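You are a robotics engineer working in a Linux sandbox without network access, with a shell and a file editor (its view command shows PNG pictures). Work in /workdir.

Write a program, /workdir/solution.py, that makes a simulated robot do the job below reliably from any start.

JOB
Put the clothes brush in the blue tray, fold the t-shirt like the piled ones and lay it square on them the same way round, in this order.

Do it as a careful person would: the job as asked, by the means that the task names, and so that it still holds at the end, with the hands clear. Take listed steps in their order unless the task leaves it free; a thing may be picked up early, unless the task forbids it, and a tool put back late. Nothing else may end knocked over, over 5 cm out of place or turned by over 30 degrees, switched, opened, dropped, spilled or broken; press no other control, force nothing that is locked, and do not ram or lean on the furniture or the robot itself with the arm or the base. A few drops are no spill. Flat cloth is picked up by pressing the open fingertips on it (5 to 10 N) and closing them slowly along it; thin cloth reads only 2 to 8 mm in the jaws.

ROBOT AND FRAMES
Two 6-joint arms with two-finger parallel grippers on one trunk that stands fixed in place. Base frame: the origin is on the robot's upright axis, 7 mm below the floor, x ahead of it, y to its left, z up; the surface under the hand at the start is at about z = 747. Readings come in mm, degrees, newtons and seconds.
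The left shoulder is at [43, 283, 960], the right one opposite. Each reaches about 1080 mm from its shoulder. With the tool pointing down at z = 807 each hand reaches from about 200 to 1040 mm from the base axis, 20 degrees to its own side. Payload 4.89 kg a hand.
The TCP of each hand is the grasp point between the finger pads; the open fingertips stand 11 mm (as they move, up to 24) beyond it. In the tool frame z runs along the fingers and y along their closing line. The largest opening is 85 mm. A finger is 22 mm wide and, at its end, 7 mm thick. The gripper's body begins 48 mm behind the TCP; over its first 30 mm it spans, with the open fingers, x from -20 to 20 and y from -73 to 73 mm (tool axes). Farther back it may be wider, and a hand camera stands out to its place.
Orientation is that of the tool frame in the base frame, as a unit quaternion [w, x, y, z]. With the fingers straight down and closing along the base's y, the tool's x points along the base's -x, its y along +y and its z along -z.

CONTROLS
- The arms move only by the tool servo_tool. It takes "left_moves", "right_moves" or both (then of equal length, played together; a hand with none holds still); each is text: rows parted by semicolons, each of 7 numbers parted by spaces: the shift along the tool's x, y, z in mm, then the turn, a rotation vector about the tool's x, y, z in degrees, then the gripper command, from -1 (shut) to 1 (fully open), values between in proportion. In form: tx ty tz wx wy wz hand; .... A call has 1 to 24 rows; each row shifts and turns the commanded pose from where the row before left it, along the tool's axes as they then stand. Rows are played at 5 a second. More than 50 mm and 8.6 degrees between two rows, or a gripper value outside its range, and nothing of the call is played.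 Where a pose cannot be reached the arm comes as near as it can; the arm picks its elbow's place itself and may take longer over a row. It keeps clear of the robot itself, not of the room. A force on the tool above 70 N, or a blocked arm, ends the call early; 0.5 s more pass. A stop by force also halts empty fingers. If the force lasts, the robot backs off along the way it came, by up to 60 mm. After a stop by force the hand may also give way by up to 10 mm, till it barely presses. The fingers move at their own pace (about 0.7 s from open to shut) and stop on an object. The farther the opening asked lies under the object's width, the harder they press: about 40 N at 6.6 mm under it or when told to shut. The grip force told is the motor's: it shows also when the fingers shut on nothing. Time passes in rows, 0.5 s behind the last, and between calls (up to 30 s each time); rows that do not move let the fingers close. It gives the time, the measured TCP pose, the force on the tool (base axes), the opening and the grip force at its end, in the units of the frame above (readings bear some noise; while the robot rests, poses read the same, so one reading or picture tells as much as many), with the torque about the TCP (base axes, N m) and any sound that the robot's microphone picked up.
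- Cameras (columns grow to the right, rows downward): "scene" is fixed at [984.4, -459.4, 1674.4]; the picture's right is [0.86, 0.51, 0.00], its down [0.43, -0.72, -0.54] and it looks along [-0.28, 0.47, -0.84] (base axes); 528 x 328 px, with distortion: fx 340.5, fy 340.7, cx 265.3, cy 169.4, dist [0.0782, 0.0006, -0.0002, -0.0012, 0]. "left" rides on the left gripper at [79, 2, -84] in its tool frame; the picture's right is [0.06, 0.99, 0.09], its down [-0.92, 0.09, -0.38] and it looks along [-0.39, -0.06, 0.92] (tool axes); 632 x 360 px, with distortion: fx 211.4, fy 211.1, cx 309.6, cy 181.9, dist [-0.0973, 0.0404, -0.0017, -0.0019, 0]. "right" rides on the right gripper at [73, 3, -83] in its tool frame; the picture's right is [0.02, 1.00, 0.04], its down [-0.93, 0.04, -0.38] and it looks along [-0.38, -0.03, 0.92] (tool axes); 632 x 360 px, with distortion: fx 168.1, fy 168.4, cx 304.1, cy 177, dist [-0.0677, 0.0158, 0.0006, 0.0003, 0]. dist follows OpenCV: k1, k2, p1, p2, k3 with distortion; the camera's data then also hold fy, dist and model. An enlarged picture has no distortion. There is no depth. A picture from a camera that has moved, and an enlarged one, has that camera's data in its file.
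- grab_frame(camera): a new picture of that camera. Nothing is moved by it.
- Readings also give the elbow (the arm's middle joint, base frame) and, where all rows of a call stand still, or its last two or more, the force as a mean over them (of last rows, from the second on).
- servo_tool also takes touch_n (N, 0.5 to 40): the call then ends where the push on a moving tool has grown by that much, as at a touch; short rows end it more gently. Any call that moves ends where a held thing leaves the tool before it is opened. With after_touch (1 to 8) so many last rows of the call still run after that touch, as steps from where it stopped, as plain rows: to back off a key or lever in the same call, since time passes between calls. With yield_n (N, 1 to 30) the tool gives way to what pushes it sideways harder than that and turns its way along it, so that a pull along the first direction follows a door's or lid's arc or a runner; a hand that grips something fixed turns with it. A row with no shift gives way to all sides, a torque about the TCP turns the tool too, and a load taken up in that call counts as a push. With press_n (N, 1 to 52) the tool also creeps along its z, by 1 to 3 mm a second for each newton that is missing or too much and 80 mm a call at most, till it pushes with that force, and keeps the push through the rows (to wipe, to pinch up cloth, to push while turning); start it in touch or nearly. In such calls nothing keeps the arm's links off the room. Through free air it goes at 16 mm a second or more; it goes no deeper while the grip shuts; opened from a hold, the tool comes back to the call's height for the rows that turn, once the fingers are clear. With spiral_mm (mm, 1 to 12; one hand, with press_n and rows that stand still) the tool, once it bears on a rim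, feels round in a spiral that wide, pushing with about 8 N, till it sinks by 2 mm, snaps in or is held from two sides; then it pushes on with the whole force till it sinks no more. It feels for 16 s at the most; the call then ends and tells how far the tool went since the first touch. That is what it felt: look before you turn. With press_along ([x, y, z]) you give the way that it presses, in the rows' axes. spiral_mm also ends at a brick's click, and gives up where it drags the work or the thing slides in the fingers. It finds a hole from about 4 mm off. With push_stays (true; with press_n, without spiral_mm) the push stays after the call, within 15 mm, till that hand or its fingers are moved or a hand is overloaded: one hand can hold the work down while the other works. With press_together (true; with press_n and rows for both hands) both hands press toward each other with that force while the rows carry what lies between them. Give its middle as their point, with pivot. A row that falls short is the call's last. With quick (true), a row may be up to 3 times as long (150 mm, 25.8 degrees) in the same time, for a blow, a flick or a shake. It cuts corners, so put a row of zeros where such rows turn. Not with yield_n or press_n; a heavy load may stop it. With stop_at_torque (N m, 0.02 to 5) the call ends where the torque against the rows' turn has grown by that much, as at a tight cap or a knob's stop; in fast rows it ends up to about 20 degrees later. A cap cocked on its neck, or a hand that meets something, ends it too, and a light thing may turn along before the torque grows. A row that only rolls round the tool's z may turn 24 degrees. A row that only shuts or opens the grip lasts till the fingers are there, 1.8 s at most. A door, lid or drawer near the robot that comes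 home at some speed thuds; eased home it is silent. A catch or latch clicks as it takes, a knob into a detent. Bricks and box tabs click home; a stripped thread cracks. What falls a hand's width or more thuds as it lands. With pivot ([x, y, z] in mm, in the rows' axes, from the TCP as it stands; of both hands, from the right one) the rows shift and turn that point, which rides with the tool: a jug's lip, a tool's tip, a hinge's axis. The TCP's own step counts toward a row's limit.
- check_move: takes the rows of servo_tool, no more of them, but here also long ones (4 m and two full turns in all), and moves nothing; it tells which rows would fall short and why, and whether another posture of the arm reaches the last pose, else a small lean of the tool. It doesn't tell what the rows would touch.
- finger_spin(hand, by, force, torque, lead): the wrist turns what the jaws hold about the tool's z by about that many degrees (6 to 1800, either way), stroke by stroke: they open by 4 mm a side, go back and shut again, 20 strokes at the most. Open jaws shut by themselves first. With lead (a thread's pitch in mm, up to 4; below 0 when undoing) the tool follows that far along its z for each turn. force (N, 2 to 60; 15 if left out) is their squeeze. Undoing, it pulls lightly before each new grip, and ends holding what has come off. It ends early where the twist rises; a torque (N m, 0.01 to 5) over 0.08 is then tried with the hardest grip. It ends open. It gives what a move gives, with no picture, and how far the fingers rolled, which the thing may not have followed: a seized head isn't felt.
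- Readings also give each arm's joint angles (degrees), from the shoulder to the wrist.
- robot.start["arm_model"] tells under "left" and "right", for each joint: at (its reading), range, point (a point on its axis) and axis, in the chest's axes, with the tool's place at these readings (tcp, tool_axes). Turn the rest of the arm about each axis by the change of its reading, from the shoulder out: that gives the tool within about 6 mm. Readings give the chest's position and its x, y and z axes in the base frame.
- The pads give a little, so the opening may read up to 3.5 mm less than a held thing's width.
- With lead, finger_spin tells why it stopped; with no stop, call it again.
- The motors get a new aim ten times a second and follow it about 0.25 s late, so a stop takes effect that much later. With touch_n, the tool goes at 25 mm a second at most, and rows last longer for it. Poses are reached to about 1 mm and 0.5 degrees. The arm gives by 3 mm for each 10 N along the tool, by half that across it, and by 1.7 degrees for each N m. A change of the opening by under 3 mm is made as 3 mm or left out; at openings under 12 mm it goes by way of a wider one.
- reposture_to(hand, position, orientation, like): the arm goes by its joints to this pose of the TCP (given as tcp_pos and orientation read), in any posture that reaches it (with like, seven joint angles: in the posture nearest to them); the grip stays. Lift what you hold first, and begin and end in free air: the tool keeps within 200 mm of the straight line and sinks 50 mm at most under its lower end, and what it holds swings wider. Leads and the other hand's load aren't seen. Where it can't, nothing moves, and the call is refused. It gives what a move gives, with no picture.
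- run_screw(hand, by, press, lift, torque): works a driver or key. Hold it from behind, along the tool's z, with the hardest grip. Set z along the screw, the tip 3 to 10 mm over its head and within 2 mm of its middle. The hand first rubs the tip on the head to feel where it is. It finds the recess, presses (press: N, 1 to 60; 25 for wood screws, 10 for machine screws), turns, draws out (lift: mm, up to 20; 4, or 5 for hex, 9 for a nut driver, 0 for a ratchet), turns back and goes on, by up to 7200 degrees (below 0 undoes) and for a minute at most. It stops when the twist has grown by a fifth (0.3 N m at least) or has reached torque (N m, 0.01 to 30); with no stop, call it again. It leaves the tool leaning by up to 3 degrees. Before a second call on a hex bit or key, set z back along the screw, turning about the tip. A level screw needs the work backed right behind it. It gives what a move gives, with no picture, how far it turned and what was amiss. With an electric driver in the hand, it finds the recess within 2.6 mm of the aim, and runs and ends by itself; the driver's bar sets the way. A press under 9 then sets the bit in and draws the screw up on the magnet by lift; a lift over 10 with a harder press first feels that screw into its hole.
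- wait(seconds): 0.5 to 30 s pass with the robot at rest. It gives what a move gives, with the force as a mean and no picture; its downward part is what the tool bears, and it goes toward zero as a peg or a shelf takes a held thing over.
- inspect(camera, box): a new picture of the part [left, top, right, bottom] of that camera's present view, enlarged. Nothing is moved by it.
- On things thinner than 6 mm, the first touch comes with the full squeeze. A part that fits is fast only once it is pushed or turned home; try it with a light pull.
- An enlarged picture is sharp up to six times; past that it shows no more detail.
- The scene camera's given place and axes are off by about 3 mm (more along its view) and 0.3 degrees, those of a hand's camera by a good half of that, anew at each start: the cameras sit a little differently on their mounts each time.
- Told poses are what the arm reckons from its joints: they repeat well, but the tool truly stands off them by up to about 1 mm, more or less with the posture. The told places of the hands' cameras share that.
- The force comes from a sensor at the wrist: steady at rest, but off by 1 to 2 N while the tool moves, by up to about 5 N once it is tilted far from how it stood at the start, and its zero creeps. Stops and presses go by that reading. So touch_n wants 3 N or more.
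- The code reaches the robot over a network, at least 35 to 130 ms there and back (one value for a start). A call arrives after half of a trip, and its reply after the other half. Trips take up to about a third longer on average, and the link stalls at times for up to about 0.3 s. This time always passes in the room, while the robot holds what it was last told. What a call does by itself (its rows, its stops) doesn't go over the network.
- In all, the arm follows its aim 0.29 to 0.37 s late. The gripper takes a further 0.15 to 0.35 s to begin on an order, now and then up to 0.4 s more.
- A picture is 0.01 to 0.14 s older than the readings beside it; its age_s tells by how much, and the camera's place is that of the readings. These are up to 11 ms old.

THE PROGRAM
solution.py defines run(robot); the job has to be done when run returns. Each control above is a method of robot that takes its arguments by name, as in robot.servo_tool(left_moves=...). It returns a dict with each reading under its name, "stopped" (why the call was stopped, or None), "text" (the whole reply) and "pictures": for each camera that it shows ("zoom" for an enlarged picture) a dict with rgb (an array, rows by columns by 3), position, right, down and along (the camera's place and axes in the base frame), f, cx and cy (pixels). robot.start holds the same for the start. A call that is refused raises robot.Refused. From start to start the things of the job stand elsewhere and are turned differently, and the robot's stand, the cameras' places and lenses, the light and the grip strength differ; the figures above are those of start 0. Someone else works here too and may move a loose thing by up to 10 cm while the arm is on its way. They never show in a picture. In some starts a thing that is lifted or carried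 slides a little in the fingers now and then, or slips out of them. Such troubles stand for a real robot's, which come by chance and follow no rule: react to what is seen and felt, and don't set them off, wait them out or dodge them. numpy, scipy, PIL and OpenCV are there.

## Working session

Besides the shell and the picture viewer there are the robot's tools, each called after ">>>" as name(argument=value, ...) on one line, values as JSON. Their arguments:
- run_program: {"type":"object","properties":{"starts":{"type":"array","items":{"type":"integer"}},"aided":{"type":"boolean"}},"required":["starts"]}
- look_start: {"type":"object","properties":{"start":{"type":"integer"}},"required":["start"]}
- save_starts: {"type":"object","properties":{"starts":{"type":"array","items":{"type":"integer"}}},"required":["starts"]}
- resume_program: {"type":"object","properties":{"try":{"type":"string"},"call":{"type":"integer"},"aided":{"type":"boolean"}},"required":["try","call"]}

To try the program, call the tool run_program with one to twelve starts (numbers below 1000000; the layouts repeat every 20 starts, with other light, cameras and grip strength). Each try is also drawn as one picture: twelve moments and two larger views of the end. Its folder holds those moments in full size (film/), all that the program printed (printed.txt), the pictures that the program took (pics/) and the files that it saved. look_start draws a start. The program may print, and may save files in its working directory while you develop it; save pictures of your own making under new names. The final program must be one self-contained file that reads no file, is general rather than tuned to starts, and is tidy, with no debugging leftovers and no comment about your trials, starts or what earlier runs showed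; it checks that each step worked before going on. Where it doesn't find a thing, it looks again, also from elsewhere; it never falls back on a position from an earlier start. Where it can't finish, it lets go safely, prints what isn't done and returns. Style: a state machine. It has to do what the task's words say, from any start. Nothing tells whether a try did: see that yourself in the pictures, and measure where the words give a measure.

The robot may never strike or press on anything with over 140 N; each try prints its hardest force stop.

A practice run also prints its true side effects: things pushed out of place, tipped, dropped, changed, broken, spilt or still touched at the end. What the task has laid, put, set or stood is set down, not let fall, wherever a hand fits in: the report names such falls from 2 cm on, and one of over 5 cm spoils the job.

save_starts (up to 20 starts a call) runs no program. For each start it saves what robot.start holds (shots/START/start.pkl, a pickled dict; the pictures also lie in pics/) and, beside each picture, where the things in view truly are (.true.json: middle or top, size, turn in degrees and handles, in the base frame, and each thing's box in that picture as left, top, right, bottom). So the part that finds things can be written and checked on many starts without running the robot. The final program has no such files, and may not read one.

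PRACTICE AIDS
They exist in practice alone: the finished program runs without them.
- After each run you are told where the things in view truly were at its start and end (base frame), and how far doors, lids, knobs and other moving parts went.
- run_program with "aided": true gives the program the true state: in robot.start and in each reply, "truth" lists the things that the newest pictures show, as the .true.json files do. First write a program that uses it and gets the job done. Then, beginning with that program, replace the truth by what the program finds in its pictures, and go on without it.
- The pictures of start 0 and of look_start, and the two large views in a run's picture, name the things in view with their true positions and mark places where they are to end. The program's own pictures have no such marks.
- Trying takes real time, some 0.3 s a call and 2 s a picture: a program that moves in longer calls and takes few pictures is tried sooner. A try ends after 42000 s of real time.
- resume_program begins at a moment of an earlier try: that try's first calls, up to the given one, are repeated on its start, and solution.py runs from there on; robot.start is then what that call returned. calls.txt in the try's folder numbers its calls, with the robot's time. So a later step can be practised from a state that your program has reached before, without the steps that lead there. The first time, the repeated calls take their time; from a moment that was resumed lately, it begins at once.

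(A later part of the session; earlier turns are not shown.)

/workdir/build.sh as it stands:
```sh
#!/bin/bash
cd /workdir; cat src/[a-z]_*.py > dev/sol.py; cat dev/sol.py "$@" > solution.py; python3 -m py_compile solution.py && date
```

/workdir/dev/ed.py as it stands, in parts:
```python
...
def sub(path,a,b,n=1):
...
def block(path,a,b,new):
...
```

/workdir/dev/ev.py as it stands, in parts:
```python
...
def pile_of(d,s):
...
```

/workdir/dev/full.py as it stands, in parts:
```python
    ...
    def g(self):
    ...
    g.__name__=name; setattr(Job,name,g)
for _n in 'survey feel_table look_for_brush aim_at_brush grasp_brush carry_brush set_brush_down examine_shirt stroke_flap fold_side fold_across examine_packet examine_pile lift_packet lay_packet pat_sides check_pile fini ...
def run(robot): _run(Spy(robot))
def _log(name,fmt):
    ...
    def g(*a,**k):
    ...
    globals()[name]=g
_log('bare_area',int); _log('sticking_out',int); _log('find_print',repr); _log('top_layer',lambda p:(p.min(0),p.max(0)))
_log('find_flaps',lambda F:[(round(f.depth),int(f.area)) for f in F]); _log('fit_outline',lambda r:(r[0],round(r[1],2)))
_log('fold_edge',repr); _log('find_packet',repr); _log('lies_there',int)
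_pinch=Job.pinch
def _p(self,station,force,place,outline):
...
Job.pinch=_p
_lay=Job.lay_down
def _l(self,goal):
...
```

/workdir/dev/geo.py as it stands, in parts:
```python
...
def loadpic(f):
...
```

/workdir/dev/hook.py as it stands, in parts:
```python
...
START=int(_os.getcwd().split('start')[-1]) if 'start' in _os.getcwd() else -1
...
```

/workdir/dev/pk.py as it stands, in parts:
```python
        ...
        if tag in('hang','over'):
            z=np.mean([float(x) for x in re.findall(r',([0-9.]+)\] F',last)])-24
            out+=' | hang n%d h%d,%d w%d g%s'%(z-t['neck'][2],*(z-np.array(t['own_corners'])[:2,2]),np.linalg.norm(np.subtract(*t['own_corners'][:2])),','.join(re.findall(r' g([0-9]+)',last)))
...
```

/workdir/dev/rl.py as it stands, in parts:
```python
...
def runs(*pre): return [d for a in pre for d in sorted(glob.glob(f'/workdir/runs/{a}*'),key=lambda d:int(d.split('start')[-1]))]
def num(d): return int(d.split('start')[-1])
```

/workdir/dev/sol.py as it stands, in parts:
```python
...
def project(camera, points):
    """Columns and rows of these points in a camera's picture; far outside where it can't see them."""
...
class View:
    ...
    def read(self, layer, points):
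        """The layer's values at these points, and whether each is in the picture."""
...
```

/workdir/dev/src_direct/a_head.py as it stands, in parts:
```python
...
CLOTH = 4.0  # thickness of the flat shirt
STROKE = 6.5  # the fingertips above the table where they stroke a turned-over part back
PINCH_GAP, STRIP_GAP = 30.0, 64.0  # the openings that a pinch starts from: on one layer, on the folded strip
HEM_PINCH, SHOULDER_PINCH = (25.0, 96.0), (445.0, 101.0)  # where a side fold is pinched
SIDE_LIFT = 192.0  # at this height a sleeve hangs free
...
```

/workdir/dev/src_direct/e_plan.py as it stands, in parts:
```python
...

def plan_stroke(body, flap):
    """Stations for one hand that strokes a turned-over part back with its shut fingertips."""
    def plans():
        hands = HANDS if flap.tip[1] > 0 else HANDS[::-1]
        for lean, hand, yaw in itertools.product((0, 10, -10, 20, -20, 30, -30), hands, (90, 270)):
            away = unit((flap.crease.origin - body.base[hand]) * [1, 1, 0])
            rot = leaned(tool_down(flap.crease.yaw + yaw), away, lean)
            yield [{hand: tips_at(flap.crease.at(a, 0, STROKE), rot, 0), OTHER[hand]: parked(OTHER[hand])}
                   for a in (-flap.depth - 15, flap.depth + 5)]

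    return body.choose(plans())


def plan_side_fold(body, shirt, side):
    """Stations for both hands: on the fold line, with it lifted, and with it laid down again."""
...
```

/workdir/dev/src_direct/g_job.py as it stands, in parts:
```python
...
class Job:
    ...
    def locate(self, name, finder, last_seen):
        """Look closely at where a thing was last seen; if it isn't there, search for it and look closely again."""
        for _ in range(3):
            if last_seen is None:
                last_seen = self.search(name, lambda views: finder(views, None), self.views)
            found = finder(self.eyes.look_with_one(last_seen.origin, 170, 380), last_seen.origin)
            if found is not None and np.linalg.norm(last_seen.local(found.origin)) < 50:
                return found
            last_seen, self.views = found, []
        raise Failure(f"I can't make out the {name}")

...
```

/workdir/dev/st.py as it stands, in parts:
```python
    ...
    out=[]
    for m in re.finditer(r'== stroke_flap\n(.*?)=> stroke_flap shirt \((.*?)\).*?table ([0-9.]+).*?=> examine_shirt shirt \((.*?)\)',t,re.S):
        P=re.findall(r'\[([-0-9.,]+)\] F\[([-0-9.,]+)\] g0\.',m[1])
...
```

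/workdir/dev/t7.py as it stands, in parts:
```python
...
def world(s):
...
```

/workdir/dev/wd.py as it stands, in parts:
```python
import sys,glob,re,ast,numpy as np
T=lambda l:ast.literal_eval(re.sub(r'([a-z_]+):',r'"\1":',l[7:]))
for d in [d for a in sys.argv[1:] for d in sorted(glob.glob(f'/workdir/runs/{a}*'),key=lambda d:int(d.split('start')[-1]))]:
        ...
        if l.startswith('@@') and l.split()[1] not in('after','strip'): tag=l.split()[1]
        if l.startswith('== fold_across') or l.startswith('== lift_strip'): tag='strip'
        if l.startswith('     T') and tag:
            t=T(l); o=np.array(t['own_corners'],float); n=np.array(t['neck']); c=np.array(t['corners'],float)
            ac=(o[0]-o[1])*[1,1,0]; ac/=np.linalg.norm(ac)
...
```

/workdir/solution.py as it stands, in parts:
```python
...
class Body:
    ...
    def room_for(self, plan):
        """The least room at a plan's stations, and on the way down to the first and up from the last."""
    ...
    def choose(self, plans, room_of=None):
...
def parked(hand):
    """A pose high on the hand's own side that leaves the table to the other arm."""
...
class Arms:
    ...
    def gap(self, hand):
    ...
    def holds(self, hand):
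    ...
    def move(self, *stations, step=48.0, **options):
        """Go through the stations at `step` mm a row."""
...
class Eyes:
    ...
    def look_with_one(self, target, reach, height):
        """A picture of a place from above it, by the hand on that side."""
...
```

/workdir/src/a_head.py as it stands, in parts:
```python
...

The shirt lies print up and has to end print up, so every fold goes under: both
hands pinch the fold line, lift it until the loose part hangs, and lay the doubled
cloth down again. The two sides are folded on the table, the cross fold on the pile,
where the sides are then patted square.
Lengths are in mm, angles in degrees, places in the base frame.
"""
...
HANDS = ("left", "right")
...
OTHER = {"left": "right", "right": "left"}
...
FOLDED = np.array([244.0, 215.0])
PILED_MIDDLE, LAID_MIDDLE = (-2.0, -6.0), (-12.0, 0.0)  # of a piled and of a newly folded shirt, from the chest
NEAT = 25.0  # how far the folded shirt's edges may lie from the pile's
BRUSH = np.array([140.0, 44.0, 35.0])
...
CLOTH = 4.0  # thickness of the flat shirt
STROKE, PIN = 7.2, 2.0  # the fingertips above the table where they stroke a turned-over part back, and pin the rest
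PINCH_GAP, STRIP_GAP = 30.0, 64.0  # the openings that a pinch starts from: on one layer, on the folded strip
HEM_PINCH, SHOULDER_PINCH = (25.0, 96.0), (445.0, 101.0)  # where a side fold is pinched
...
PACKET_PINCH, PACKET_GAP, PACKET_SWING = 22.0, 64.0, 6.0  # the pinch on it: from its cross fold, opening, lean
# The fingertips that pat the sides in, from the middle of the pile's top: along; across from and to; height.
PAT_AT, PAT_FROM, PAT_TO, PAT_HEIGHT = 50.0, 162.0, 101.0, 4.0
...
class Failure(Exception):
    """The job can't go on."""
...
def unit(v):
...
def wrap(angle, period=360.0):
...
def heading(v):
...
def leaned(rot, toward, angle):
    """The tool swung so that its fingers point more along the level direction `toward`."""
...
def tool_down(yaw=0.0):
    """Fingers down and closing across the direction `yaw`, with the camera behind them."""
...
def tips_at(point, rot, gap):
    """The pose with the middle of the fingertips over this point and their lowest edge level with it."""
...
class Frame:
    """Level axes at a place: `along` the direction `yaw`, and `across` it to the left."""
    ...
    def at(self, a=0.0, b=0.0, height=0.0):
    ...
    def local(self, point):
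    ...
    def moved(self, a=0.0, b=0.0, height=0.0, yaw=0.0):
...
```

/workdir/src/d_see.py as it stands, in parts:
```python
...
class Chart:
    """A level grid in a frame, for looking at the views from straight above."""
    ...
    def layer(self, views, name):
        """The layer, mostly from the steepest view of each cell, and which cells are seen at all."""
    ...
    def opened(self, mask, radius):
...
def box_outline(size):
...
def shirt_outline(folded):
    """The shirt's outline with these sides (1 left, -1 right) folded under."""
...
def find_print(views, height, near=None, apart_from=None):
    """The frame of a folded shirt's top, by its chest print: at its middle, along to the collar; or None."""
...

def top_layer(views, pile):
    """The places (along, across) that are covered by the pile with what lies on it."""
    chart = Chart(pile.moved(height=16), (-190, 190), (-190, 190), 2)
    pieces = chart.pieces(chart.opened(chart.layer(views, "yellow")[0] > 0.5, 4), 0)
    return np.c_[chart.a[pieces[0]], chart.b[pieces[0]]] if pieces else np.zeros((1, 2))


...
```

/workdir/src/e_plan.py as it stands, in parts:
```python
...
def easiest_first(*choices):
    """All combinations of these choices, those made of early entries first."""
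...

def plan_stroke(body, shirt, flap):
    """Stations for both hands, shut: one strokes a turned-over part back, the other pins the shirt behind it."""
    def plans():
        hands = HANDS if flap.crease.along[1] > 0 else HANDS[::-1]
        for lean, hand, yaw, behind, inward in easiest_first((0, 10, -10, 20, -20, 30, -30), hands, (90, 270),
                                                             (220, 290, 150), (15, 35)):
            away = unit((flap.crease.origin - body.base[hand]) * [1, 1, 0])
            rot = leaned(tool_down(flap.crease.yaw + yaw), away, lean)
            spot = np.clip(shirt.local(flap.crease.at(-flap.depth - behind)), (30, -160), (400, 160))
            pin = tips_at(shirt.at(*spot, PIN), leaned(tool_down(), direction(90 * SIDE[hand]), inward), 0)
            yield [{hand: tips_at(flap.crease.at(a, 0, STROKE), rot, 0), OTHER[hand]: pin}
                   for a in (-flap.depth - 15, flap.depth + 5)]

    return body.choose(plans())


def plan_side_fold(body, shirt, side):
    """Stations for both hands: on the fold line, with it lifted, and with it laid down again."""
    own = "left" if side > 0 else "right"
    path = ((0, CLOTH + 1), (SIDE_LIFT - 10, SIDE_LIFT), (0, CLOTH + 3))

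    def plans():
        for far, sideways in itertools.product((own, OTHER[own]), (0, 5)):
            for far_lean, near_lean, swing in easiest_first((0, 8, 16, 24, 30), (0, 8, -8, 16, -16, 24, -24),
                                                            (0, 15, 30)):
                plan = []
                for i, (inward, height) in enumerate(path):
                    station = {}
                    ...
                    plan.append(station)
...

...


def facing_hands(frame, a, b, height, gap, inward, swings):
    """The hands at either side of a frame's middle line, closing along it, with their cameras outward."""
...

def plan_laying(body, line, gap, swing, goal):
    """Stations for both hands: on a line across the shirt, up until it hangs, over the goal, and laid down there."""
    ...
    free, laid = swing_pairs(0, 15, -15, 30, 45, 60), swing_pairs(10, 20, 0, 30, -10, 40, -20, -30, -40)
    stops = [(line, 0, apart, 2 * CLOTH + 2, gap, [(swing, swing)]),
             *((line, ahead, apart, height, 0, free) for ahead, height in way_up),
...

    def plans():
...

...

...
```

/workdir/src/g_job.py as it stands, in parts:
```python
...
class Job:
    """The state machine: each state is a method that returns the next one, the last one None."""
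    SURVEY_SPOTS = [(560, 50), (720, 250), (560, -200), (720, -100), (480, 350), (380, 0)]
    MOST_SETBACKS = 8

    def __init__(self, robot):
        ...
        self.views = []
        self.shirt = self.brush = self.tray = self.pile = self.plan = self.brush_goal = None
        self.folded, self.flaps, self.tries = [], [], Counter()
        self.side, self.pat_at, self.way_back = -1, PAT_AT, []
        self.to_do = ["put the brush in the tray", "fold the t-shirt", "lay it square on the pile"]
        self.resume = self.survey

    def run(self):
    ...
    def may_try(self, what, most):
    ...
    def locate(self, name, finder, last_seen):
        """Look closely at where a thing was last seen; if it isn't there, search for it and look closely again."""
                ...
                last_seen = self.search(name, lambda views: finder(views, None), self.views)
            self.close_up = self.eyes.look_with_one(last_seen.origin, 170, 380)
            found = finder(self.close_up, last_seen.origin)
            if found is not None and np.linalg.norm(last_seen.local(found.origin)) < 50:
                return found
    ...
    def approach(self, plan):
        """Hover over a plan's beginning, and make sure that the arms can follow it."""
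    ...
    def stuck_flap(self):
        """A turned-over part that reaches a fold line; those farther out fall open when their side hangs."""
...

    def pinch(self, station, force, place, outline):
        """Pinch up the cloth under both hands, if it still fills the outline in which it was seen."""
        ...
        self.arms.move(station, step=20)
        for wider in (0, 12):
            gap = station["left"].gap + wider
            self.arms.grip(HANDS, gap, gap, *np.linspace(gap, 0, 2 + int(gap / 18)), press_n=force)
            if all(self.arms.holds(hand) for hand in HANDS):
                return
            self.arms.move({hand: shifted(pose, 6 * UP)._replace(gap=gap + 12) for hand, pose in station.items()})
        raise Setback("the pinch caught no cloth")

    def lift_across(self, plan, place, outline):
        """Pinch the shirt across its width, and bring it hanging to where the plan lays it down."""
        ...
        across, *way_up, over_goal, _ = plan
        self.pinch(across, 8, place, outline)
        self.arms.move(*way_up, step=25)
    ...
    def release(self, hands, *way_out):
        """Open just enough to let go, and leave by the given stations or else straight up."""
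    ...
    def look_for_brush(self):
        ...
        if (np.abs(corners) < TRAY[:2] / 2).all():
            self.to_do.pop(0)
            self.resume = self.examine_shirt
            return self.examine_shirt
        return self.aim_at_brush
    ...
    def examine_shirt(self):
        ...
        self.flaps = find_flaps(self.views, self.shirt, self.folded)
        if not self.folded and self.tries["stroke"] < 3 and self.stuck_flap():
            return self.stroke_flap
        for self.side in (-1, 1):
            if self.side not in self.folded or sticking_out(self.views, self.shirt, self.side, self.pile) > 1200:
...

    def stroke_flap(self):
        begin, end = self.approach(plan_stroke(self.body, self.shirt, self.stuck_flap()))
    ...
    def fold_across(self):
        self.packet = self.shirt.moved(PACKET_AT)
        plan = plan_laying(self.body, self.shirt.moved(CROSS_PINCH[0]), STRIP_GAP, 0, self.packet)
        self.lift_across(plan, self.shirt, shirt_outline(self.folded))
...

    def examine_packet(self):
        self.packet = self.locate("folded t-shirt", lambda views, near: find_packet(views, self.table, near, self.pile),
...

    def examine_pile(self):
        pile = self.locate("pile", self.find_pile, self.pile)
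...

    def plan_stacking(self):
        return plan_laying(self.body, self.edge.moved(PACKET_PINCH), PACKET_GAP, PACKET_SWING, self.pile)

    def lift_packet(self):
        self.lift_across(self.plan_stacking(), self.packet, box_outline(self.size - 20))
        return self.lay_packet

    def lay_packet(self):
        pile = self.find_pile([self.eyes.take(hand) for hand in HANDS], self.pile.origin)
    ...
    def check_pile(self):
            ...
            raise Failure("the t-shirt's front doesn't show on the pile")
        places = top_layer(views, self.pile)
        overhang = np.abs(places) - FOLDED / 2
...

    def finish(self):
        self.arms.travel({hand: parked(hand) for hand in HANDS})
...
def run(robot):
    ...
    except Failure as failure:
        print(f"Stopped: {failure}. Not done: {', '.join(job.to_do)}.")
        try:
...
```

View /workdir/dev/sheet.png

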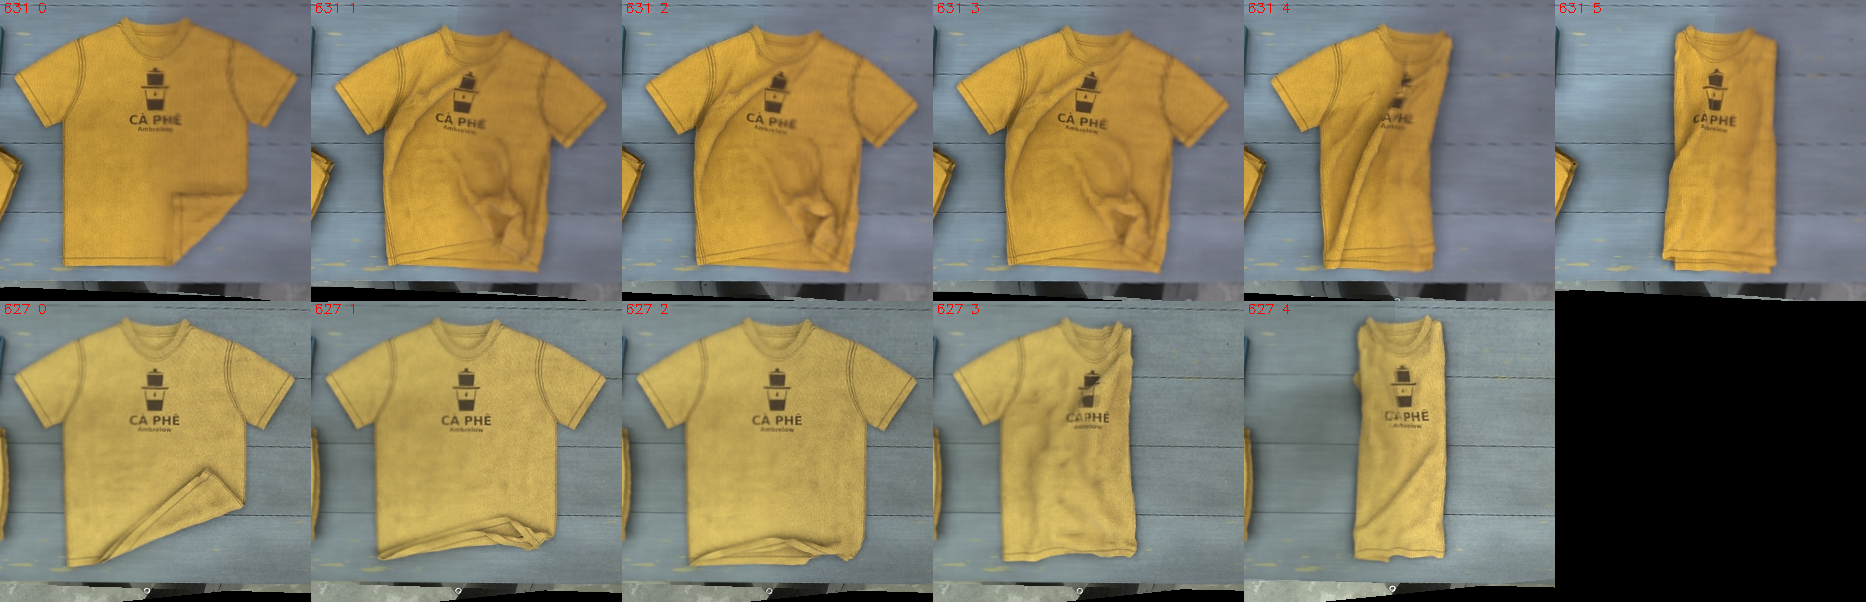

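```bash
cd /workdir/dev; cat > vw.py <<'E'
# visual extents per stage and jaw readings of the cross pinches
from seq import *
from scipy import ndimage
def prof(p,F,h):
    A,B=np.meshgrid(np.arange(170,-170,-1.),np.arange(170,-170,-1.),indexing='ij')
    u,v=geo.project(p,F.at(A,B,h)); im=cv2.remap(p['rgb'],u.astype('f4'),v.astype('f4'),1)
    lg=np.log(cv2.GaussianBlur(im.astype('f4'),(0,0),1)+6); g=lg[...,1]-lg[...,2]
    m=g>(np.median(g[100:220,80:260])+np.percentile(g[:,20:26],30))/2
    m=ndimage.binary_opening(ndimage.binary_fill_holes(m),iterations=2); lab,n=ndimage.label(m); m=lab==lab[170,170]
    w=lambda a:m[170-a].sum()
    return 'L%d(%d..%d) W%d(%d..%d) %d/%d/%d'%(np.ptp(A[m]),A[m].min(),A[m].max(),np.ptp(B[m]),B[m].min(),B[m].max(),w(-90),w(-10),w(70))
for d in [d for a in sys.argv[1:] for d in sorted(glob.glob(f'/workdir/runs/{a}*'),key=lambda d:int(d.split('start')[-1]))]:
    s=int(d.split('start')[-1]); F=pile_of(d,s); tag=None; got={}
    files=sorted(f for f in glob.glob(d+'/pics/*.png') if not os.path.basename(f).startswith('000')); i=-1; st=''; G=[]
    for l in open(d+'/log.txt'):
        if l.startswith('=='): st=l.split()[1]
        if 'press_n' in l and st in('fold_across','lift_packet'): G.append(','.join(re.findall(r' g([0-9.]+)',l)))
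        if l.startswith('@@'):
            tag=l.split()[1]
            if tag=='packet' and 'packet' not in got: K=Frame(*map(float,l.split()[2:]))
        if re.match(r'#\d+ (inspe|grab_)',l):
            i+=1
            if tag: got[tag]=files[i]
            tag=None
    if 'top' in got: print(s,' '.join(G),'| pk',prof(geo.loadpic(got['packet']),K,20),'| top',prof(geo.loadpic(got['top']),F,20))
E
python3 vw.py 034 036
```

```text
512 6.3,7.9 7.3,6.3 | pk L254(-144..110) W236(-124..112) 205/222/225 | top L252(-125..127) W228(-123..105) 198/220/228
514 7.1,8.3 6.5,6.5 | pk L259(-149..110) W242(-122..120) 209/231/240 | top L256(-126..130) W245(-119..126) 196/229/242
532 7.2,7.6 4.6,3.4 | pk L248(-118..130) W240(-133..107) 196/213/237 | top L251(-120..131) W245(-140..105) 190/224/242
534 7.0,6.3 4.4,3.7 | pk L259(-144..115) W230(-123..107) 204/220/230 | top L253(-111..142) W232(-118..114) 185/223/228
539 7.2,7.2 7.5,4.4 | pk L237(-118..119) W227(-113..114) 198/208/228 | top L243(-110..133) W227(-123..104) 188/212/224
552 6.5,7.1 8.0,7.1 | pk L253(-135..118) W239(-117..122) 199/219/238 | top L247(-142..105) W247(-127..120) 203/229/229
554 7.0,7.0 8.1,7.8 | pk L255(-145..110) W231(-118..113) 201/221/228 | top L253(-131..122) W227(-120..107) 193/220/223
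559 6.9,8.1 8.7,8.7 | pk L242(-121..121) W227(-118..109) 192/211/227 | top L241(-131..110) W223(-115..108) 198/222/218
572 7.1,6.1 7.1,5.7 | pk L250(-137..113) W240(-115..125) 199/221/239 | top L249(-124..125) W235(-118..117) 199/225/234
574 8.4,8.4 7.6,3.2 | pk L254(-128..126) W231(-124..107) 197/213/231 | top L244(-120..124) W246(-123..123) 193/224/239
579 6.8,8.0 8.5,7.5 | pk L255(-137..118) W229(-123..106) 195/215/228 | top L240(-111..129) W221(-115..106) 192/216/214
620 8.0,7.7 8.3,7.7 | pk L257(-127..130) W220(-114..106) 186/203/221 | top L243(-116..127) W221(-128..93) 180/205/220
621 6.8,7.2 7.2,8.5 | pk L251(-128..123) W234(-124..110) 185/206/235 | top L249(-116..133) W217(-103..114) 185/202/214
623 7.5,9.9 8.8,9.9 | pk L245(-125..120) W200(-101..99) 175/187/196 | top L241(-123..118) W201(-106..95) 174/199/199
624 7.2,7.5 8.1,8.7 | pk L253(-131..122) W213(-111..102) 184/205/213 | top L250(-129..121) W211(-110..101) 189/203/210
625 7.3,7.3 10.3,7.9 | pk L254(-132..122) W212(-117..95) 189/197/207 | top L256(-142..114) W216(-104..112) 188/209/214
627 7.8,7.0 7.0,7.0 | pk L249(-129..120) W203(-95..108) 165/186/202 | top L237(-130..107) W202(-104..98) 176/196/202
629 6.1,7.7 8.3,9.1 | pk L254(-123..131) W214(-114..100) 184/196/213 | top L260(-126..134) W217(-109..108) 184/204/216
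631 6.5,4.4 6.8,7.5 | pk L262(-137..125) W293(-157..136) 201/251/286 | top L256(-135..121) W246(-130..116) 225/229/228
633 7.5,7.5 8.7,9.6 | pk L241(-119..122) W198(-102..96) 174/185/197 | top L248(-140..108) W197(-101..96) 174/192/193
635 5.5,7.0 7.8,6.7 | pk L260(-127..133) W228(-123..105) 188/208/227 | top L253(-124..129) W221(-104..117) 187/204/220
636 3.6,7.2 5.1,8.1 | pk L258(-137..121) W229(-132..97) 189/203/216 | top L245(-131..114) W220(-117..103) 186/216/210
639 7.6,7.1 8.4,10.5 | pk L237(-120..117) W198(-99..99) 184/190/199 | top L255(-129..126) W212(-114..98) 180/201/211
```

```bash
cd /workdir/dev; cat > sp.py <<'E'
# corners in the strip's frame before the cross fold
from rl import *
import sys,ast
T=lambda l:ast.literal_eval(re.sub(r'([a-z_]+):',r'"\1":',l[7:]))
for d in runs(*sys.argv[1:]):
    t=open(d+'/log.txt').read()
    if '== fold_across' not in t: continue
    a,b=t.split('== fold_across',1); S=Frame(*map(float,re.findall(r'shirt \((.*?)\)',a)[-1].split()))
    tr=T([l for l in b.splitlines() if l.startswith('     T')][0]); l=[l for l in b.splitlines() if 'press_n' in l][0]
    print(num(d),'own',[tuple(S.local(q).round().astype(int).tolist()) for q in tr['own_corners']],'neck',S.local(tr['neck']).round(),'top',round(tr['top_z']-S.origin[2]),re.findall(r' g([0-9.]+)',l),[round(float(z)-24-S.origin[2]) for z in re.findall(r',([0-9.]+)\] F',l)])
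E
python3 sp.py 036; python3 fl.py 036_start636 036_start621 036_start633 036_start624
```

```text
620 own [(2, 25), (6, -24), (373, 51), (383, -75)] neck [481.   1.] top 22 ['8.0', '7.7'] [4, 6]
621 own [(-4, 26), (16, -27), (397, 52), (370, -84)] neck [481.  -3.] top 23 ['6.8', '7.2'] [6, 6]
623 own [(2, 20), (5, -21), (373, 59), (387, -67)] neck [481.  -6.] top 24 ['7.5', '9.9'] [6, 6]
624 own [(3, 20), (8, -33), (385, -61), (373, -78)] neck [481.   0.] top 25 ['7.2', '7.5'] [6, 5]
625 own [(-1, 21), (8, -20), (405, -25), (381, -63)] neck [480.   2.] top 24 ['7.3', '7.3'] [7, 6]
627 own [(-5, 25), (9, -24), (372, 92), (379, -62)] neck [472.   7.] top 24 ['7.8', '7.0'] [6, 7]
629 own [(0, 26), (17, -5), (387, 70), (376, -40)] neck [484.   4.] top 30 ['6.1', '7.7'] [6, 7]
631 own [(10, 41), (10, -79), (375, 33), (390, -89)] neck [479.  -5.] top 32 ['6.5', '4.4'] [6, 4]
633 own [(2, 24), (11, -17), (358, -66), (385, -64)] neck [481.  -3.] top 24 ['7.5', '7.5'] [6, 6]
635 own [(2, 25), (7, -32), (396, 49), (373, -90)] neck [481.  -1.] top 23 ['5.5', '7.0'] [6, 6]
636 own [(8, 31), (17, -31), (371, 51), (378, -63)] neck [483.  -0.] top 32 ['3.6', '7.2'] [4, 6]
639 own [(-7, 28), (6, -27), (381, -28), (372, -75)] neck [475.  16.] top 24 ['7.6', '7.1'] [6, 5]
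```

View /workdir/dev/sheet.png

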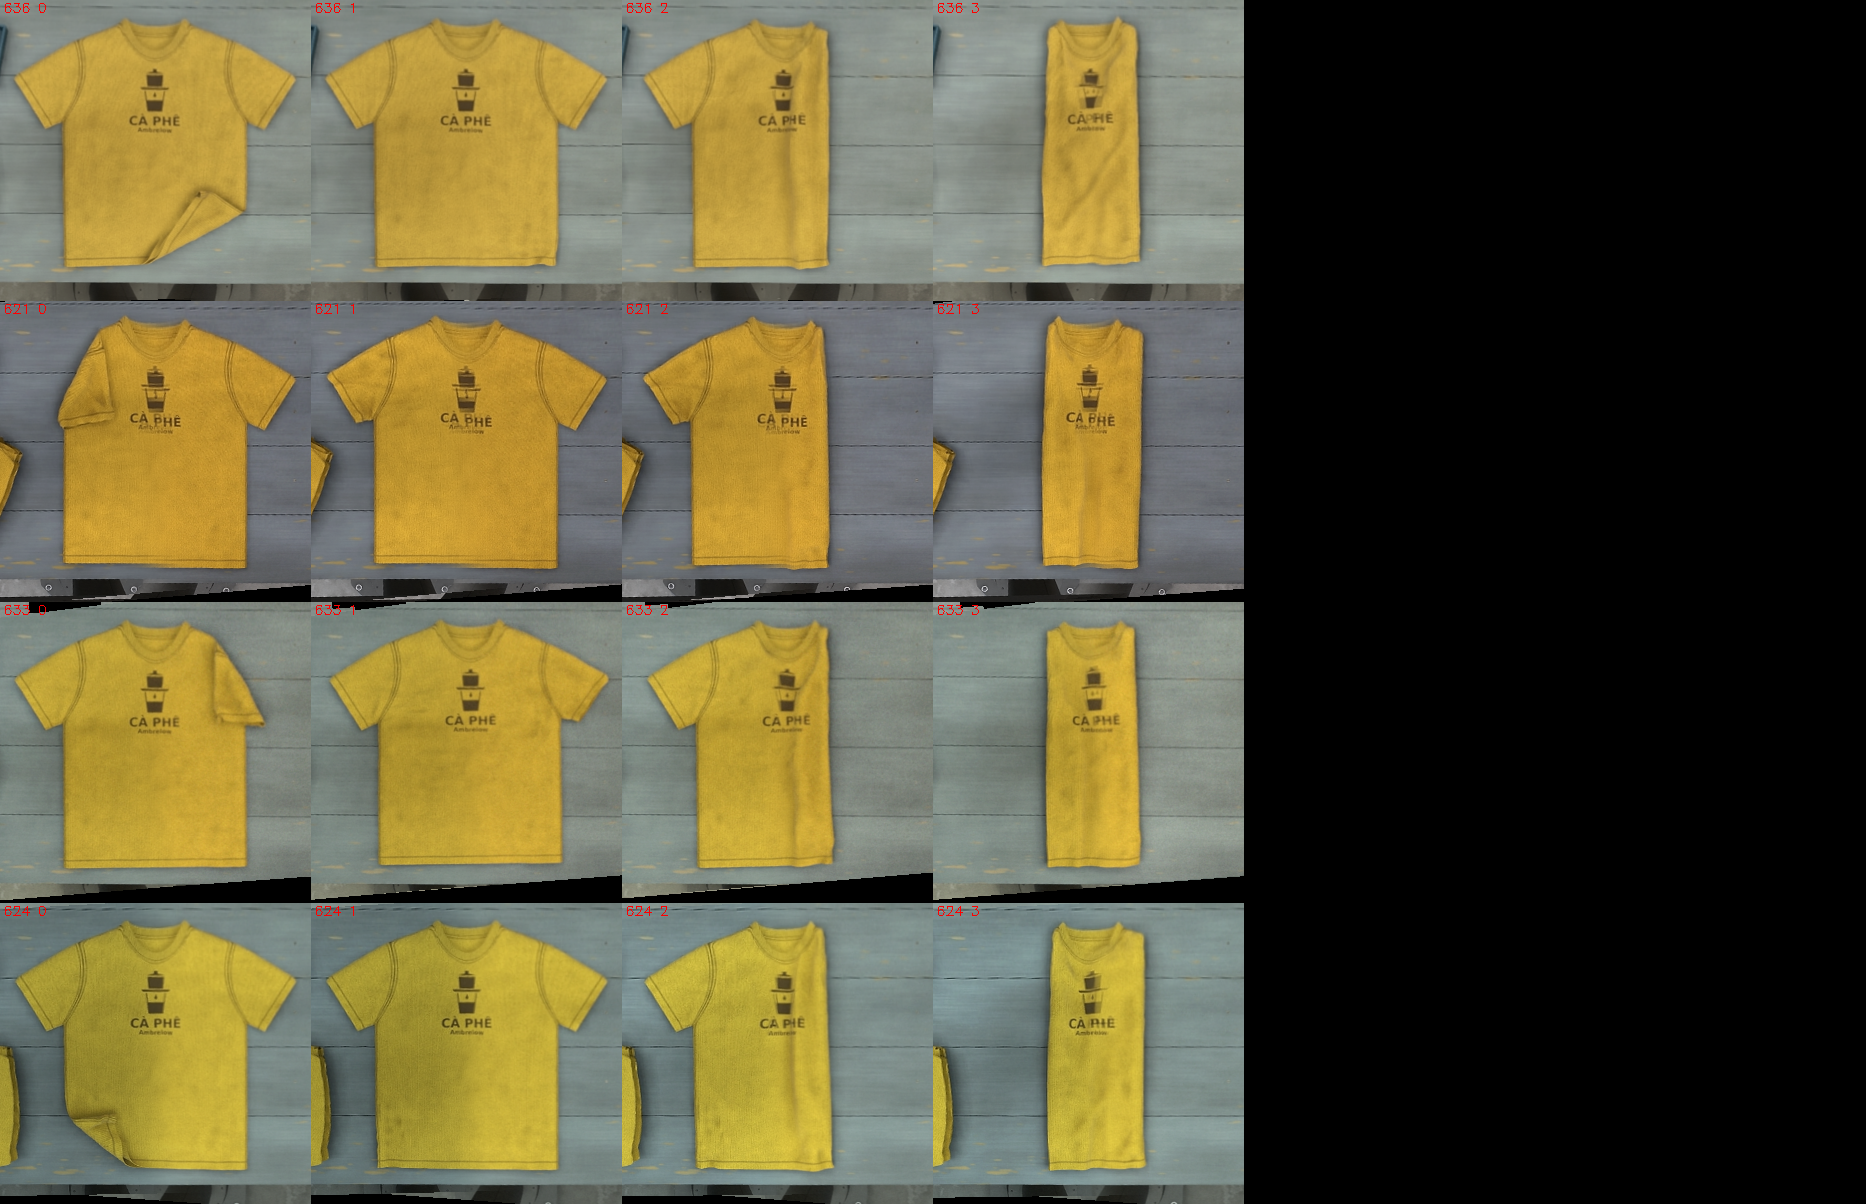

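```bash
cd /workdir/dev; cat > ck.py <<'E'
# what check_pile saw, in the true pile's frame
from seq import *
for d in [d for a in sys.argv[1:] for d in sorted(glob.glob(f'/workdir/runs/{a}*'),key=lambda d:int(d.split('start')[-1]))]:
    s=int(d.split('start')[-1]); F=pile_of(d,s); t=open(d+'/notes.txt').read()
    if '== check_pile' not in t: continue
    fr=lambda x:Frame(*map(float,x.split()))
    c=t.split('== check_pile')[-1]; P=fr(re.findall(r'find_print \((.*?)\)',c)[-1])
    e=t.split('== examine_packet')[1]; Q=fr(re.findall(r'find_print \((.*?)\)',e)[0]); E=fr(re.findall(r'fold_edge \((.*?)\)',e)[0])
    L=fr(re.findall(r' pile \((.*?)\)',open(d+'/log.txt').read())[-1])
    print(s,'edge->chest',E.local(Q.origin).round(),round(wrap(Q.yaw-E.yaw)),'| chest',F.local(P.origin).round(),round(P.origin[2]-F.origin[2]),round(wrap(P.yaw-F.yaw)),re.sub(r'array|[ .()]','',re.findall('top_layer (.*)',c)[-1]),'pile',F.local(L.origin).round(),round(wrap(L.yaw-F.yaw),1),'recheck',re.findall('find_print (.)',t.split('== lay_packet')[1])[0])
E
python3 ck.py 036; cat ev.py | head -30
```

```text
import sys,glob,re,ast,os,cv2,numpy as np
sys.path.insert(0,'/workdir/dev')
import geo
from sol import Frame
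def truths(d):
    out=[]
    for l in open(d+'/log.txt'):
        if l.startswith('     T'): out.append(ast.literal_eval(re.sub(r'([a-z_]+):',r'"\1":',re.sub(r'lies_open: [0-9.]+,','',l[7:]))))
    return out
def pile_of(d,s):
    p=geo.truth(geo.load(s%20)[1])[2]; F=Frame(*p['centre'][:2],p['foot_top_z'][1],p['yaw']+90)
    for l in open(d+'/log.txt'):
        if l.startswith('     P'):
            x,y,z,w=map(float,l.split()[1:]); 
            if z>F.origin[2]-12: F=Frame(x,y,z,w+90)
    return F
if __name__=='__main__':
  tiles=[]
  for d in [d for a in sys.argv[1:] for d in sorted(glob.glob(f'/workdir/runs/{a}*'),key=lambda d:int(d.split('start')[-1]))]:
    s=int(d.split('start')[-1]); F=pile_of(d,s); T=truths(d)
    L=lambda q:'(%d %d %d)'%(*F.local(q).round(),q[2]-F.origin[2])
    if T: t=T[-1]; print(s,'cor',*map(L,t['corners']),'hem',*map(L,t['own_corners'][:2]),'slv',*map(L,t['own_corners'][2:]),'neck',L(t['neck']),'top',round(t['top_z']-F.origin[2]))
    pics=[geo.loadpic(f) for f in sorted(glob.glob(d+'/pics/*.png'))[-5:]]
    top=min(pics[::-1],key=lambda p:np.linalg.norm(F.local(p['position']))//60)
    A,B=np.meshgrid(np.arange(165,-165,-1.),np.arange(150,-150,-1.),indexing='ij')
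    u,v=geo.project(top,F.at(A,B,14)); im=cv2.remap(top['rgb'],u.astype('f4'),v.astype('f4'),1)
    for m,c in ((0,(0,0,255)),(25,(255,0,0))): cv2.rectangle(im,(150-108-m,165-122-m),(150+108+m,165+122+m),c,1)
    cv2.putText(im,os.path.basename(d),(3,12),0,.45,(255,255,255),1)
    z=pics[-1]['rgb']; h,w=z.shape[:2]; z=z[int(h*.08):int(h*.98),max(0,w//2-int(h*.5)):w//2+int(h*.5)]
    tiles.append(np.hstack([im,cv2.resize(z,(360,330),interpolation=cv2.INTER_AREA)]))Traceback (most recent call last):
  File "/workdir/dev/ck.py", line 10, in <module>
    print(s,'edge->chest',E.local(Q.origin).round(),round(wrap(Q.yaw-E.yaw)),'| chest',F.local(P.origin).round(),round(P.origin[2]-F.origin[2]),round(wrap(P.yaw-F.yaw)),re.sub(r'array|[ .()]','',re.findall('top_layer (.*)',c)[-1]),'pile',F.local(L.origin).round(),round(wrap(L.yaw-F.yaw),1),'recheck',re.findall('find_print (.)',t.split('== lay_packet')[1])[0])
                                                          ^^^^
NameError: name 'wrap' is not defined
```

```bash
cd /workdir/dev; sed -i 's/^from seq import \*/from seq import *\nfrom sol import wrap/' ck.py; python3 ck.py 036
```

```text
620 edge->chest [135.  -2.] -1 | chest [ -1. -13.] 7 -2 [-120,-128],[128,96] pile [ 2. -4.] 0.4 recheck (
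621 edge->chest [125.  -0.] 0 | chest [6. 7.] 1 -1 [-120,-110],[132,110] pile [4. 4.] 1.1 recheck (
623 edge->chest [134. -14.] -3 | chest [  2. -19.] 6 -2 [-126,-108],[114,96] pile [ 3. -0.] 1.0 recheck (
624 edge->chest [138.  12.] 1 | chest [2. 9.] 1 -1 [-130,-112],[124,100] pile [-1.  0.] 0.7 recheck (
625 edge->chest [138.   1.] 2 | chest [-4.  6.] 9 5 [-144,-108],[112,110] pile [2. 2.] 1.1 recheck (
627 edge->chest [131.  -6.] 0 | chest [-16. -10.] -9 -3 [-130,-106],[108,98] pile [-1. -0.] 0.8 recheck (
629 edge->chest [137.   2.] 0 | chest [6. 4.] 17 -1 [-126,-112],[126,106] pile [1. 2.] 0.3 recheck (
631 edge->chest [144.  18.] -5 | chest [ 6. 23.] 3 -1 [-136,-132],[124,118] pile [-0.  1.] 1.3 recheck N
633 edge->chest [138. -10.] 0 | chest [-7. -8.] 13 4 [-138,-104],[108,96] pile [-1. -0.] 1.3 recheck (
635 edge->chest [131.   7.] -2 | chest [-0. 13.] 10 2 [-124,-106],[128,116] pile [1. 0.] 1.2 recheck (
636 edge->chest [137.  -5.] 0 | chest [-13. -17.] 3 -8 [-132,-120],[116,102] pile [-1.  1.] 1.0 recheck (
639 edge->chest [131.  13.] 2 | chest [-2.  8.] 16 -2 [-130,-116],[128,98] pile [-1.  0.] 0.2 recheck (
```

```bash
cd /workdir/dev; python3 - <<'E'
from ed import *
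block('src/a_head.py','The shirt lies print up','Lengths are in','''The shirt lies print up and has to end print up, so every fold goes under: both
hands pinch the fold line, lift it until the loose part hangs, and lay the doubled
cloth down again. The two sides are folded first, then the length. The folded shirt
is carried by its last fold, laid on the pile and patted square.
''')
sub('src/a_head.py','''PILED_MIDDLE, LAID_MIDDLE = (-2.0, -6.0), (-12.0, 0.0)  # of a piled and of a newly folded shirt, from the chest
''','''PILED_MIDDLE = (-2.0, -6.0)  # of a piled shirt, from the middle of its chest
''')
sub('src/a_head.py','''STROKE, PIN = 7.2, 2.0  # the fingertips above the table where they stroke a turned-over part back, and pin the rest
''','''STROKE = 6.5  # the fingertips above the table where they stroke a turned-over part back
HEM_FARTHEST, HEM_HANDY = 500.0, 400.0  # a hem that lies farther ahead than the first is drawn back to the second
''')
block('src/a_head.py','PINCH_GAP, STRIP_GAP','# The fingertips that pat','''PINCH_GAP, CROSS_GAP = 30.0, 64.0  # the openings that a pinch starts from: on the flat shirt, across the folded sides
HEM_PINCH, SHOULDER_PINCH = (25.0, 97.0), (445.0, 90.0)  # where a side is pinched; the shoulders spread again later
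SIDE_LIFT = 203.0  # at this height a sleeve hangs free
CROSS_PINCH = (245.0, 46.0)  # where the cross fold is pinched
WITH_SIDES = 5.0  # the jaws read more than this where a pinch holds the folded side too
# The cross fold's way up (toward the collar, height). Drawn along, the hem half keeps the side folds shut.
PEEL = [(90.0, 130.0), (185.0, 232.0)]
HANG = 225.0  # the doubled shirt below the fingertips
LANDING, LAID_AT, LAID_HEIGHT = 104.0, -75.0, 30.0  # the cross fold's way down, from the middle of where it is laid
TIPPED_AT, TIPPED_HEIGHT = -124.0, 33.0  # where the opened fingers then tip the pinched roll over to
PACKET_AT = 326.0  # the middle of the folded shirt on the table, from where the hem was
PACKET_PINCH, PACKET_SWING = -100.0, 6.0  # where it is pinched, from its middle, and the fingers' lean there
''')
block('src/e_plan.py','def plan_stroke','def plan_side_fold','''def plan_stroke(body, flap):
    """Stations for one hand that strokes a turned-over part back with its shut fingertips."""
    def plans():
        hands = HANDS if flap.tip[1] > 0 else HANDS[::-1]
        for lean, hand, yaw in itertools.product((0, 10, -10, 20, -20, 30, -30), hands, (90, 270)):
            away = unit((flap.crease.origin - body.base[hand]) * [1, 1, 0])
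            rot = leaned(tool_down(flap.crease.yaw + yaw), away, lean)
            yield [{hand: tips_at(flap.crease.at(a, 0, STROKE), rot, 0), OTHER[hand]: parked(OTHER[hand])}
                   for a in (-flap.depth - 15, flap.depth + 5)]

    return body.choose(plans())


''')
sub('src/e_plan.py','''def plan_laying(body, line, gap, swing, goal):''','''def plan_draw(body, shirt):
    """Stations for both hands: on the hem, with it lifted a little, and with it drawn toward the robot."""
    path = ((0, CLOTH + 1, PINCH_GAP), (0, CLOTH + 6, 0), (HEM_HANDY - shirt.origin[0], CLOTH + 6, 0))
    return body.choose([facing_hands(shirt, 35 + ahead, 75, height, gap, inward, (0, 0)) for ahead, height, gap in path]
                       for inward in easiest_first((10, 20, 30), (10, 20, 30)))


def plan_laying(body, line, swing, goal):''')
sub('src/e_plan.py','2 * CLOTH + 2, gap,','2 * CLOTH + 2, CROSS_GAP,')
block('src/d_see.py','def top_layer',None,'''def covered_places(views, frame):
    """The places (along, across) that a folded shirt on this frame covers, with any shirts beneath it."""
    chart = Chart(frame.moved(height=20), (-190, 190), (-190, 190), 2)
    cloth = ndimage.binary_fill_holes(chart.layer(views, "yellow")[0] > 0.5)
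    pieces = chart.pieces(chart.opened(cloth, 4), 0)
    return np.c_[chart.a[pieces[0]], chart.b[pieces[0]]] if pieces else np.zeros((1, 2))


def find_packet(views, table, near, pile):
    """The frame of the folded shirt on the table, half a pile's length from its cross fold; or None."""
    chest = find_print(views, table + 22, near, pile.origin)
    if chest is None:
        return None
    rough = Frame(*chest.origin[:2], table, chest.yaw)
    places = covered_places(views, rough)
    if np.abs(np.ptp(places, axis=0) - FOLDED).max() > 4 * NEAT:
        return None
    slope, offset = np.polyfit(*places[np.abs(places[:, 0] - places[:, 0].mean()) < 95].T, 1)
    midline = rough.moved(0, offset, yaw=heading((1, slope)))
    a, b = midline.local(rough.at(*places.T)).T
    fold = np.median([a[np.abs(b - across) < 2].min(initial=0) for across in range(-60, 61, 10)])
    return midline.moved(fold + FOLDED[0] / 2)


''')
J='src/g_job.py'
sub(J,'''    MOST_SETBACKS = 8
''','''    STEPS = ["put the brush in the tray", "fold the t-shirt", "lay it square on the pile"]
    MOST_SETBACKS = 8
''')
sub(J,'self.shirt = self.brush = self.tray = self.pile = self.plan','self.shirt = self.packet = self.brush = self.tray = self.pile = self.plan')
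sub(J,'''        self.to_do = ["put the brush in the tray", "fold the t-shirt", "lay it square on the pile"]
        self.resume = self.survey
''','''        self.steps_done, self.resume = 0, self.survey
''')
sub(J,'''            self.close_up = self.eyes.look_with_one(last_seen.origin, 170, 380)
            found = finder(self.close_up, last_seen.origin)
''','''            found = finder(self.eyes.look_with_one(last_seen.origin, 170, 380), last_seen.origin)
''')
sub(J,'''            self.to_do.pop(0)
            self.resume = self.examine_shirt
''','''            self.steps_done, self.resume = 1, self.examine_shirt
''')
sub(J,'def pinch(self, station, force, place, outline):','def pinch(self, station, force, place, outline, thickness=0.0):')
sub(J,'for wider in (0, 12):','for wider, least in ((0, thickness), (12, 0)):')
sub(J,'''            if all(self.arms.holds(hand) for hand in HANDS):
                return
''','''            if all(self.arms.holds(hand) and self.arms.gap(hand) > least for hand in HANDS):
                return
''')
sub(J,'self.pinch(across, 8, place, outline)','self.pinch(across, 8, place, outline, WITH_SIDES)')
sub(J,'''        if not self.folded and self.tries["stroke"] < 3 and self.stuck_flap():
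            return self.stroke_flap
''','''        if self.shirt.origin[0] > HEM_FARTHEST and self.may_try("draw", 2):
            return self.draw_near
        if not self.folded and self.tries["stroke"] < 3 and self.stuck_flap():
            return self.stroke_flap
''')
sub(J,'''    def stroke_flap(self):''','''    def draw_near(self):
        on_hem, *way = self.approach(plan_draw(self.body, self.shirt))
        self.pinch(on_hem, 7, self.shirt, shirt_outline(self.folded))
        self.arms.move(*way, step=15)
        self.release(HANDS)
        return self.examine_shirt

    def stroke_flap(self):''')
sub(J,'STRIP_GAP, 0, self.packet)','0, self.packet)')
block(J,'    def examine_packet','    def examine_pile','''    # ---- states: from the table to the pile

    def examine_packet(self):
        self.packet = self.locate("folded t-shirt",
                                  lambda views, near: find_packet(views, self.table, near, self.pile), self.packet)
        self.steps_done = 2
        return self.examine_pile

''')
block(J,'    def plan_stacking','    def lay_packet','''    def lift_packet(self):
        self.lift_across(self.plan_stacking(), self.packet, box_outline(FOLDED - [10, 30]))
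        return self.lay_packet

''')
sub(J,'''    def lift_across(self''','''    def plan_stacking(self):
        return plan_laying(self.body, self.packet.moved(PACKET_PINCH), PACKET_SWING, self.pile)

    def lift_across(self''')
block(J,'        places = top_layer(views, self.pile)','    def finish','''        places = covered_places(views, self.pile)
        overhang = np.abs(places) - FOLDED / 2
        if overhang[:, 1].max() > 14 and self.may_try("pat", 2):
            self.pat_at = np.clip(places[overhang[:, 1] > overhang[:, 1].max() - 3, 0].mean(), -75, 70)
            return self.pat_sides
        if max(overhang.max(), *np.abs(self.pile.local(chest.origin))) > NEAT or abs(wrap(chest.yaw - self.pile.yaw)) > 12:
            if not self.may_try("lay again", 1):
                raise Failure("the t-shirt lies askew on the pile")
            self.packet, self.pat_at = Frame(*chest.origin[:2], self.pile.origin[2], chest.yaw), PAT_AT
            return self.lift_packet
        self.steps_done, self.resume = 3, self.finish
        return self.finish

''')
sub(J,'''        if max(overhang.max(), *np.abs(self.pile.local(chest.origin))) > NEAT or abs(wrap(chest.yaw - self.pile.yaw)) > 12:
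''','''        off = max(overhang.max(), *np.abs(self.pile.local(chest.origin)))
        if off > NEAT or abs(wrap(chest.yaw - self.pile.yaw)) > 12:
''')
sub(J,"job.to_do","job.STEPS[job.steps_done:]")
sub('dev/full.py',"_log('top_layer'","_log('covered_places'"); sub('dev/full.py',"_log('fold_edge',repr); ",""); sub('dev/full.py','examine_shirt stroke_flap','examine_shirt draw_near stroke_flap')
block('dev/full.py','_pinch=Job.pinch','_lay=Job','')
E
cd ..; ./build.sh; grep -n 'to_do\|top_layer\|LAID_MIDDLE\|STRIP_GAP\|PACKET_GAP' solution.py; awk 'length>120' solution.py; cd dev; cat > t20.py <<'E'
from t7 import *
from multiprocessing import Pool
def one(a):
    s,x=a
    B,S,br,T,L=world(s); S.origin[0]=x
    K=S.moved(PACKET_AT)
    return f'{s} hem {x}: '+' '.join('%.0f'%B.room_for(p) for p in (plan_side_fold(B,S,-1),plan_side_fold(B,S,1),plan_laying(B,S.moved(245),0,K),plan_draw(B,S),plan_laying(B,L.moved(PACKET_PINCH),6,L)))
with Pool(4) as p:
    for o in p.map(one,[(s,x) for s in (0,19,5) for x in (130,170,500,530,600,700)]): print(o)
E
python3 t20.py
```

```text
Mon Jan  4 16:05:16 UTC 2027
0 hem 130: 60 62 55 21 55
0 hem 170: 56 75 55 38 55
0 hem 500: 67 42 55 75 55
0 hem 530: 40 16 55 75 55
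0 hem 600: -3 -30 37 75 55
0 hem 700: -70 -123 -20 75 55
19 hem 130: 56 73 55 -35 55
19 hem 170: 56 60 55 -10 55
19 hem 500: 58 57 55 75 55
19 hem 530: 51 37 55 75 55
19 hem 600: -2 -23 41 75 55
19 hem 700: -76 -116 -10 75 55
5 hem 130: 73 68 55 41 -18
5 hem 170: 81 67 55 56 -18
5 hem 500: 34 61 55 75 -18
5 hem 530: 8 34 55 75 -18
5 hem 600: -25 -22 40 75 -18
5 hem 700: -118 -72 -9 75 -18
```

```bash
cd /workdir/dev; cat > var.py <<'E'
SIDE_LIFT={640:203,642:203,646:203,651:203, 659:170,650:170,652:170,647:170, 654:145,657:145,658:145,648:145}[START]
if START in(640,659): HEM_FARTHEST,HEM_HANDY=440,330
if START in(642,650): WITH_SIDES=99
if START in(646,652):
    def _goal(self): return self.pile if self.tries['lay again'] else self.pile.moved(-30,10,yaw=6)
    Job.plan_stacking=lambda self: plan_laying(self.body,self.packet.moved(PACKET_PINCH),PACKET_SWING,_goal(self))
    _l2=Job.lay_down
    Job.lay_down=lambda self,goal: _l2(self,goal) if goal is not self.pile else _lay(self,_goal(self))
E
cd ..; ./build.sh dev/hook.py dev/full.py dev/var.py
```

```text
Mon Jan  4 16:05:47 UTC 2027
```

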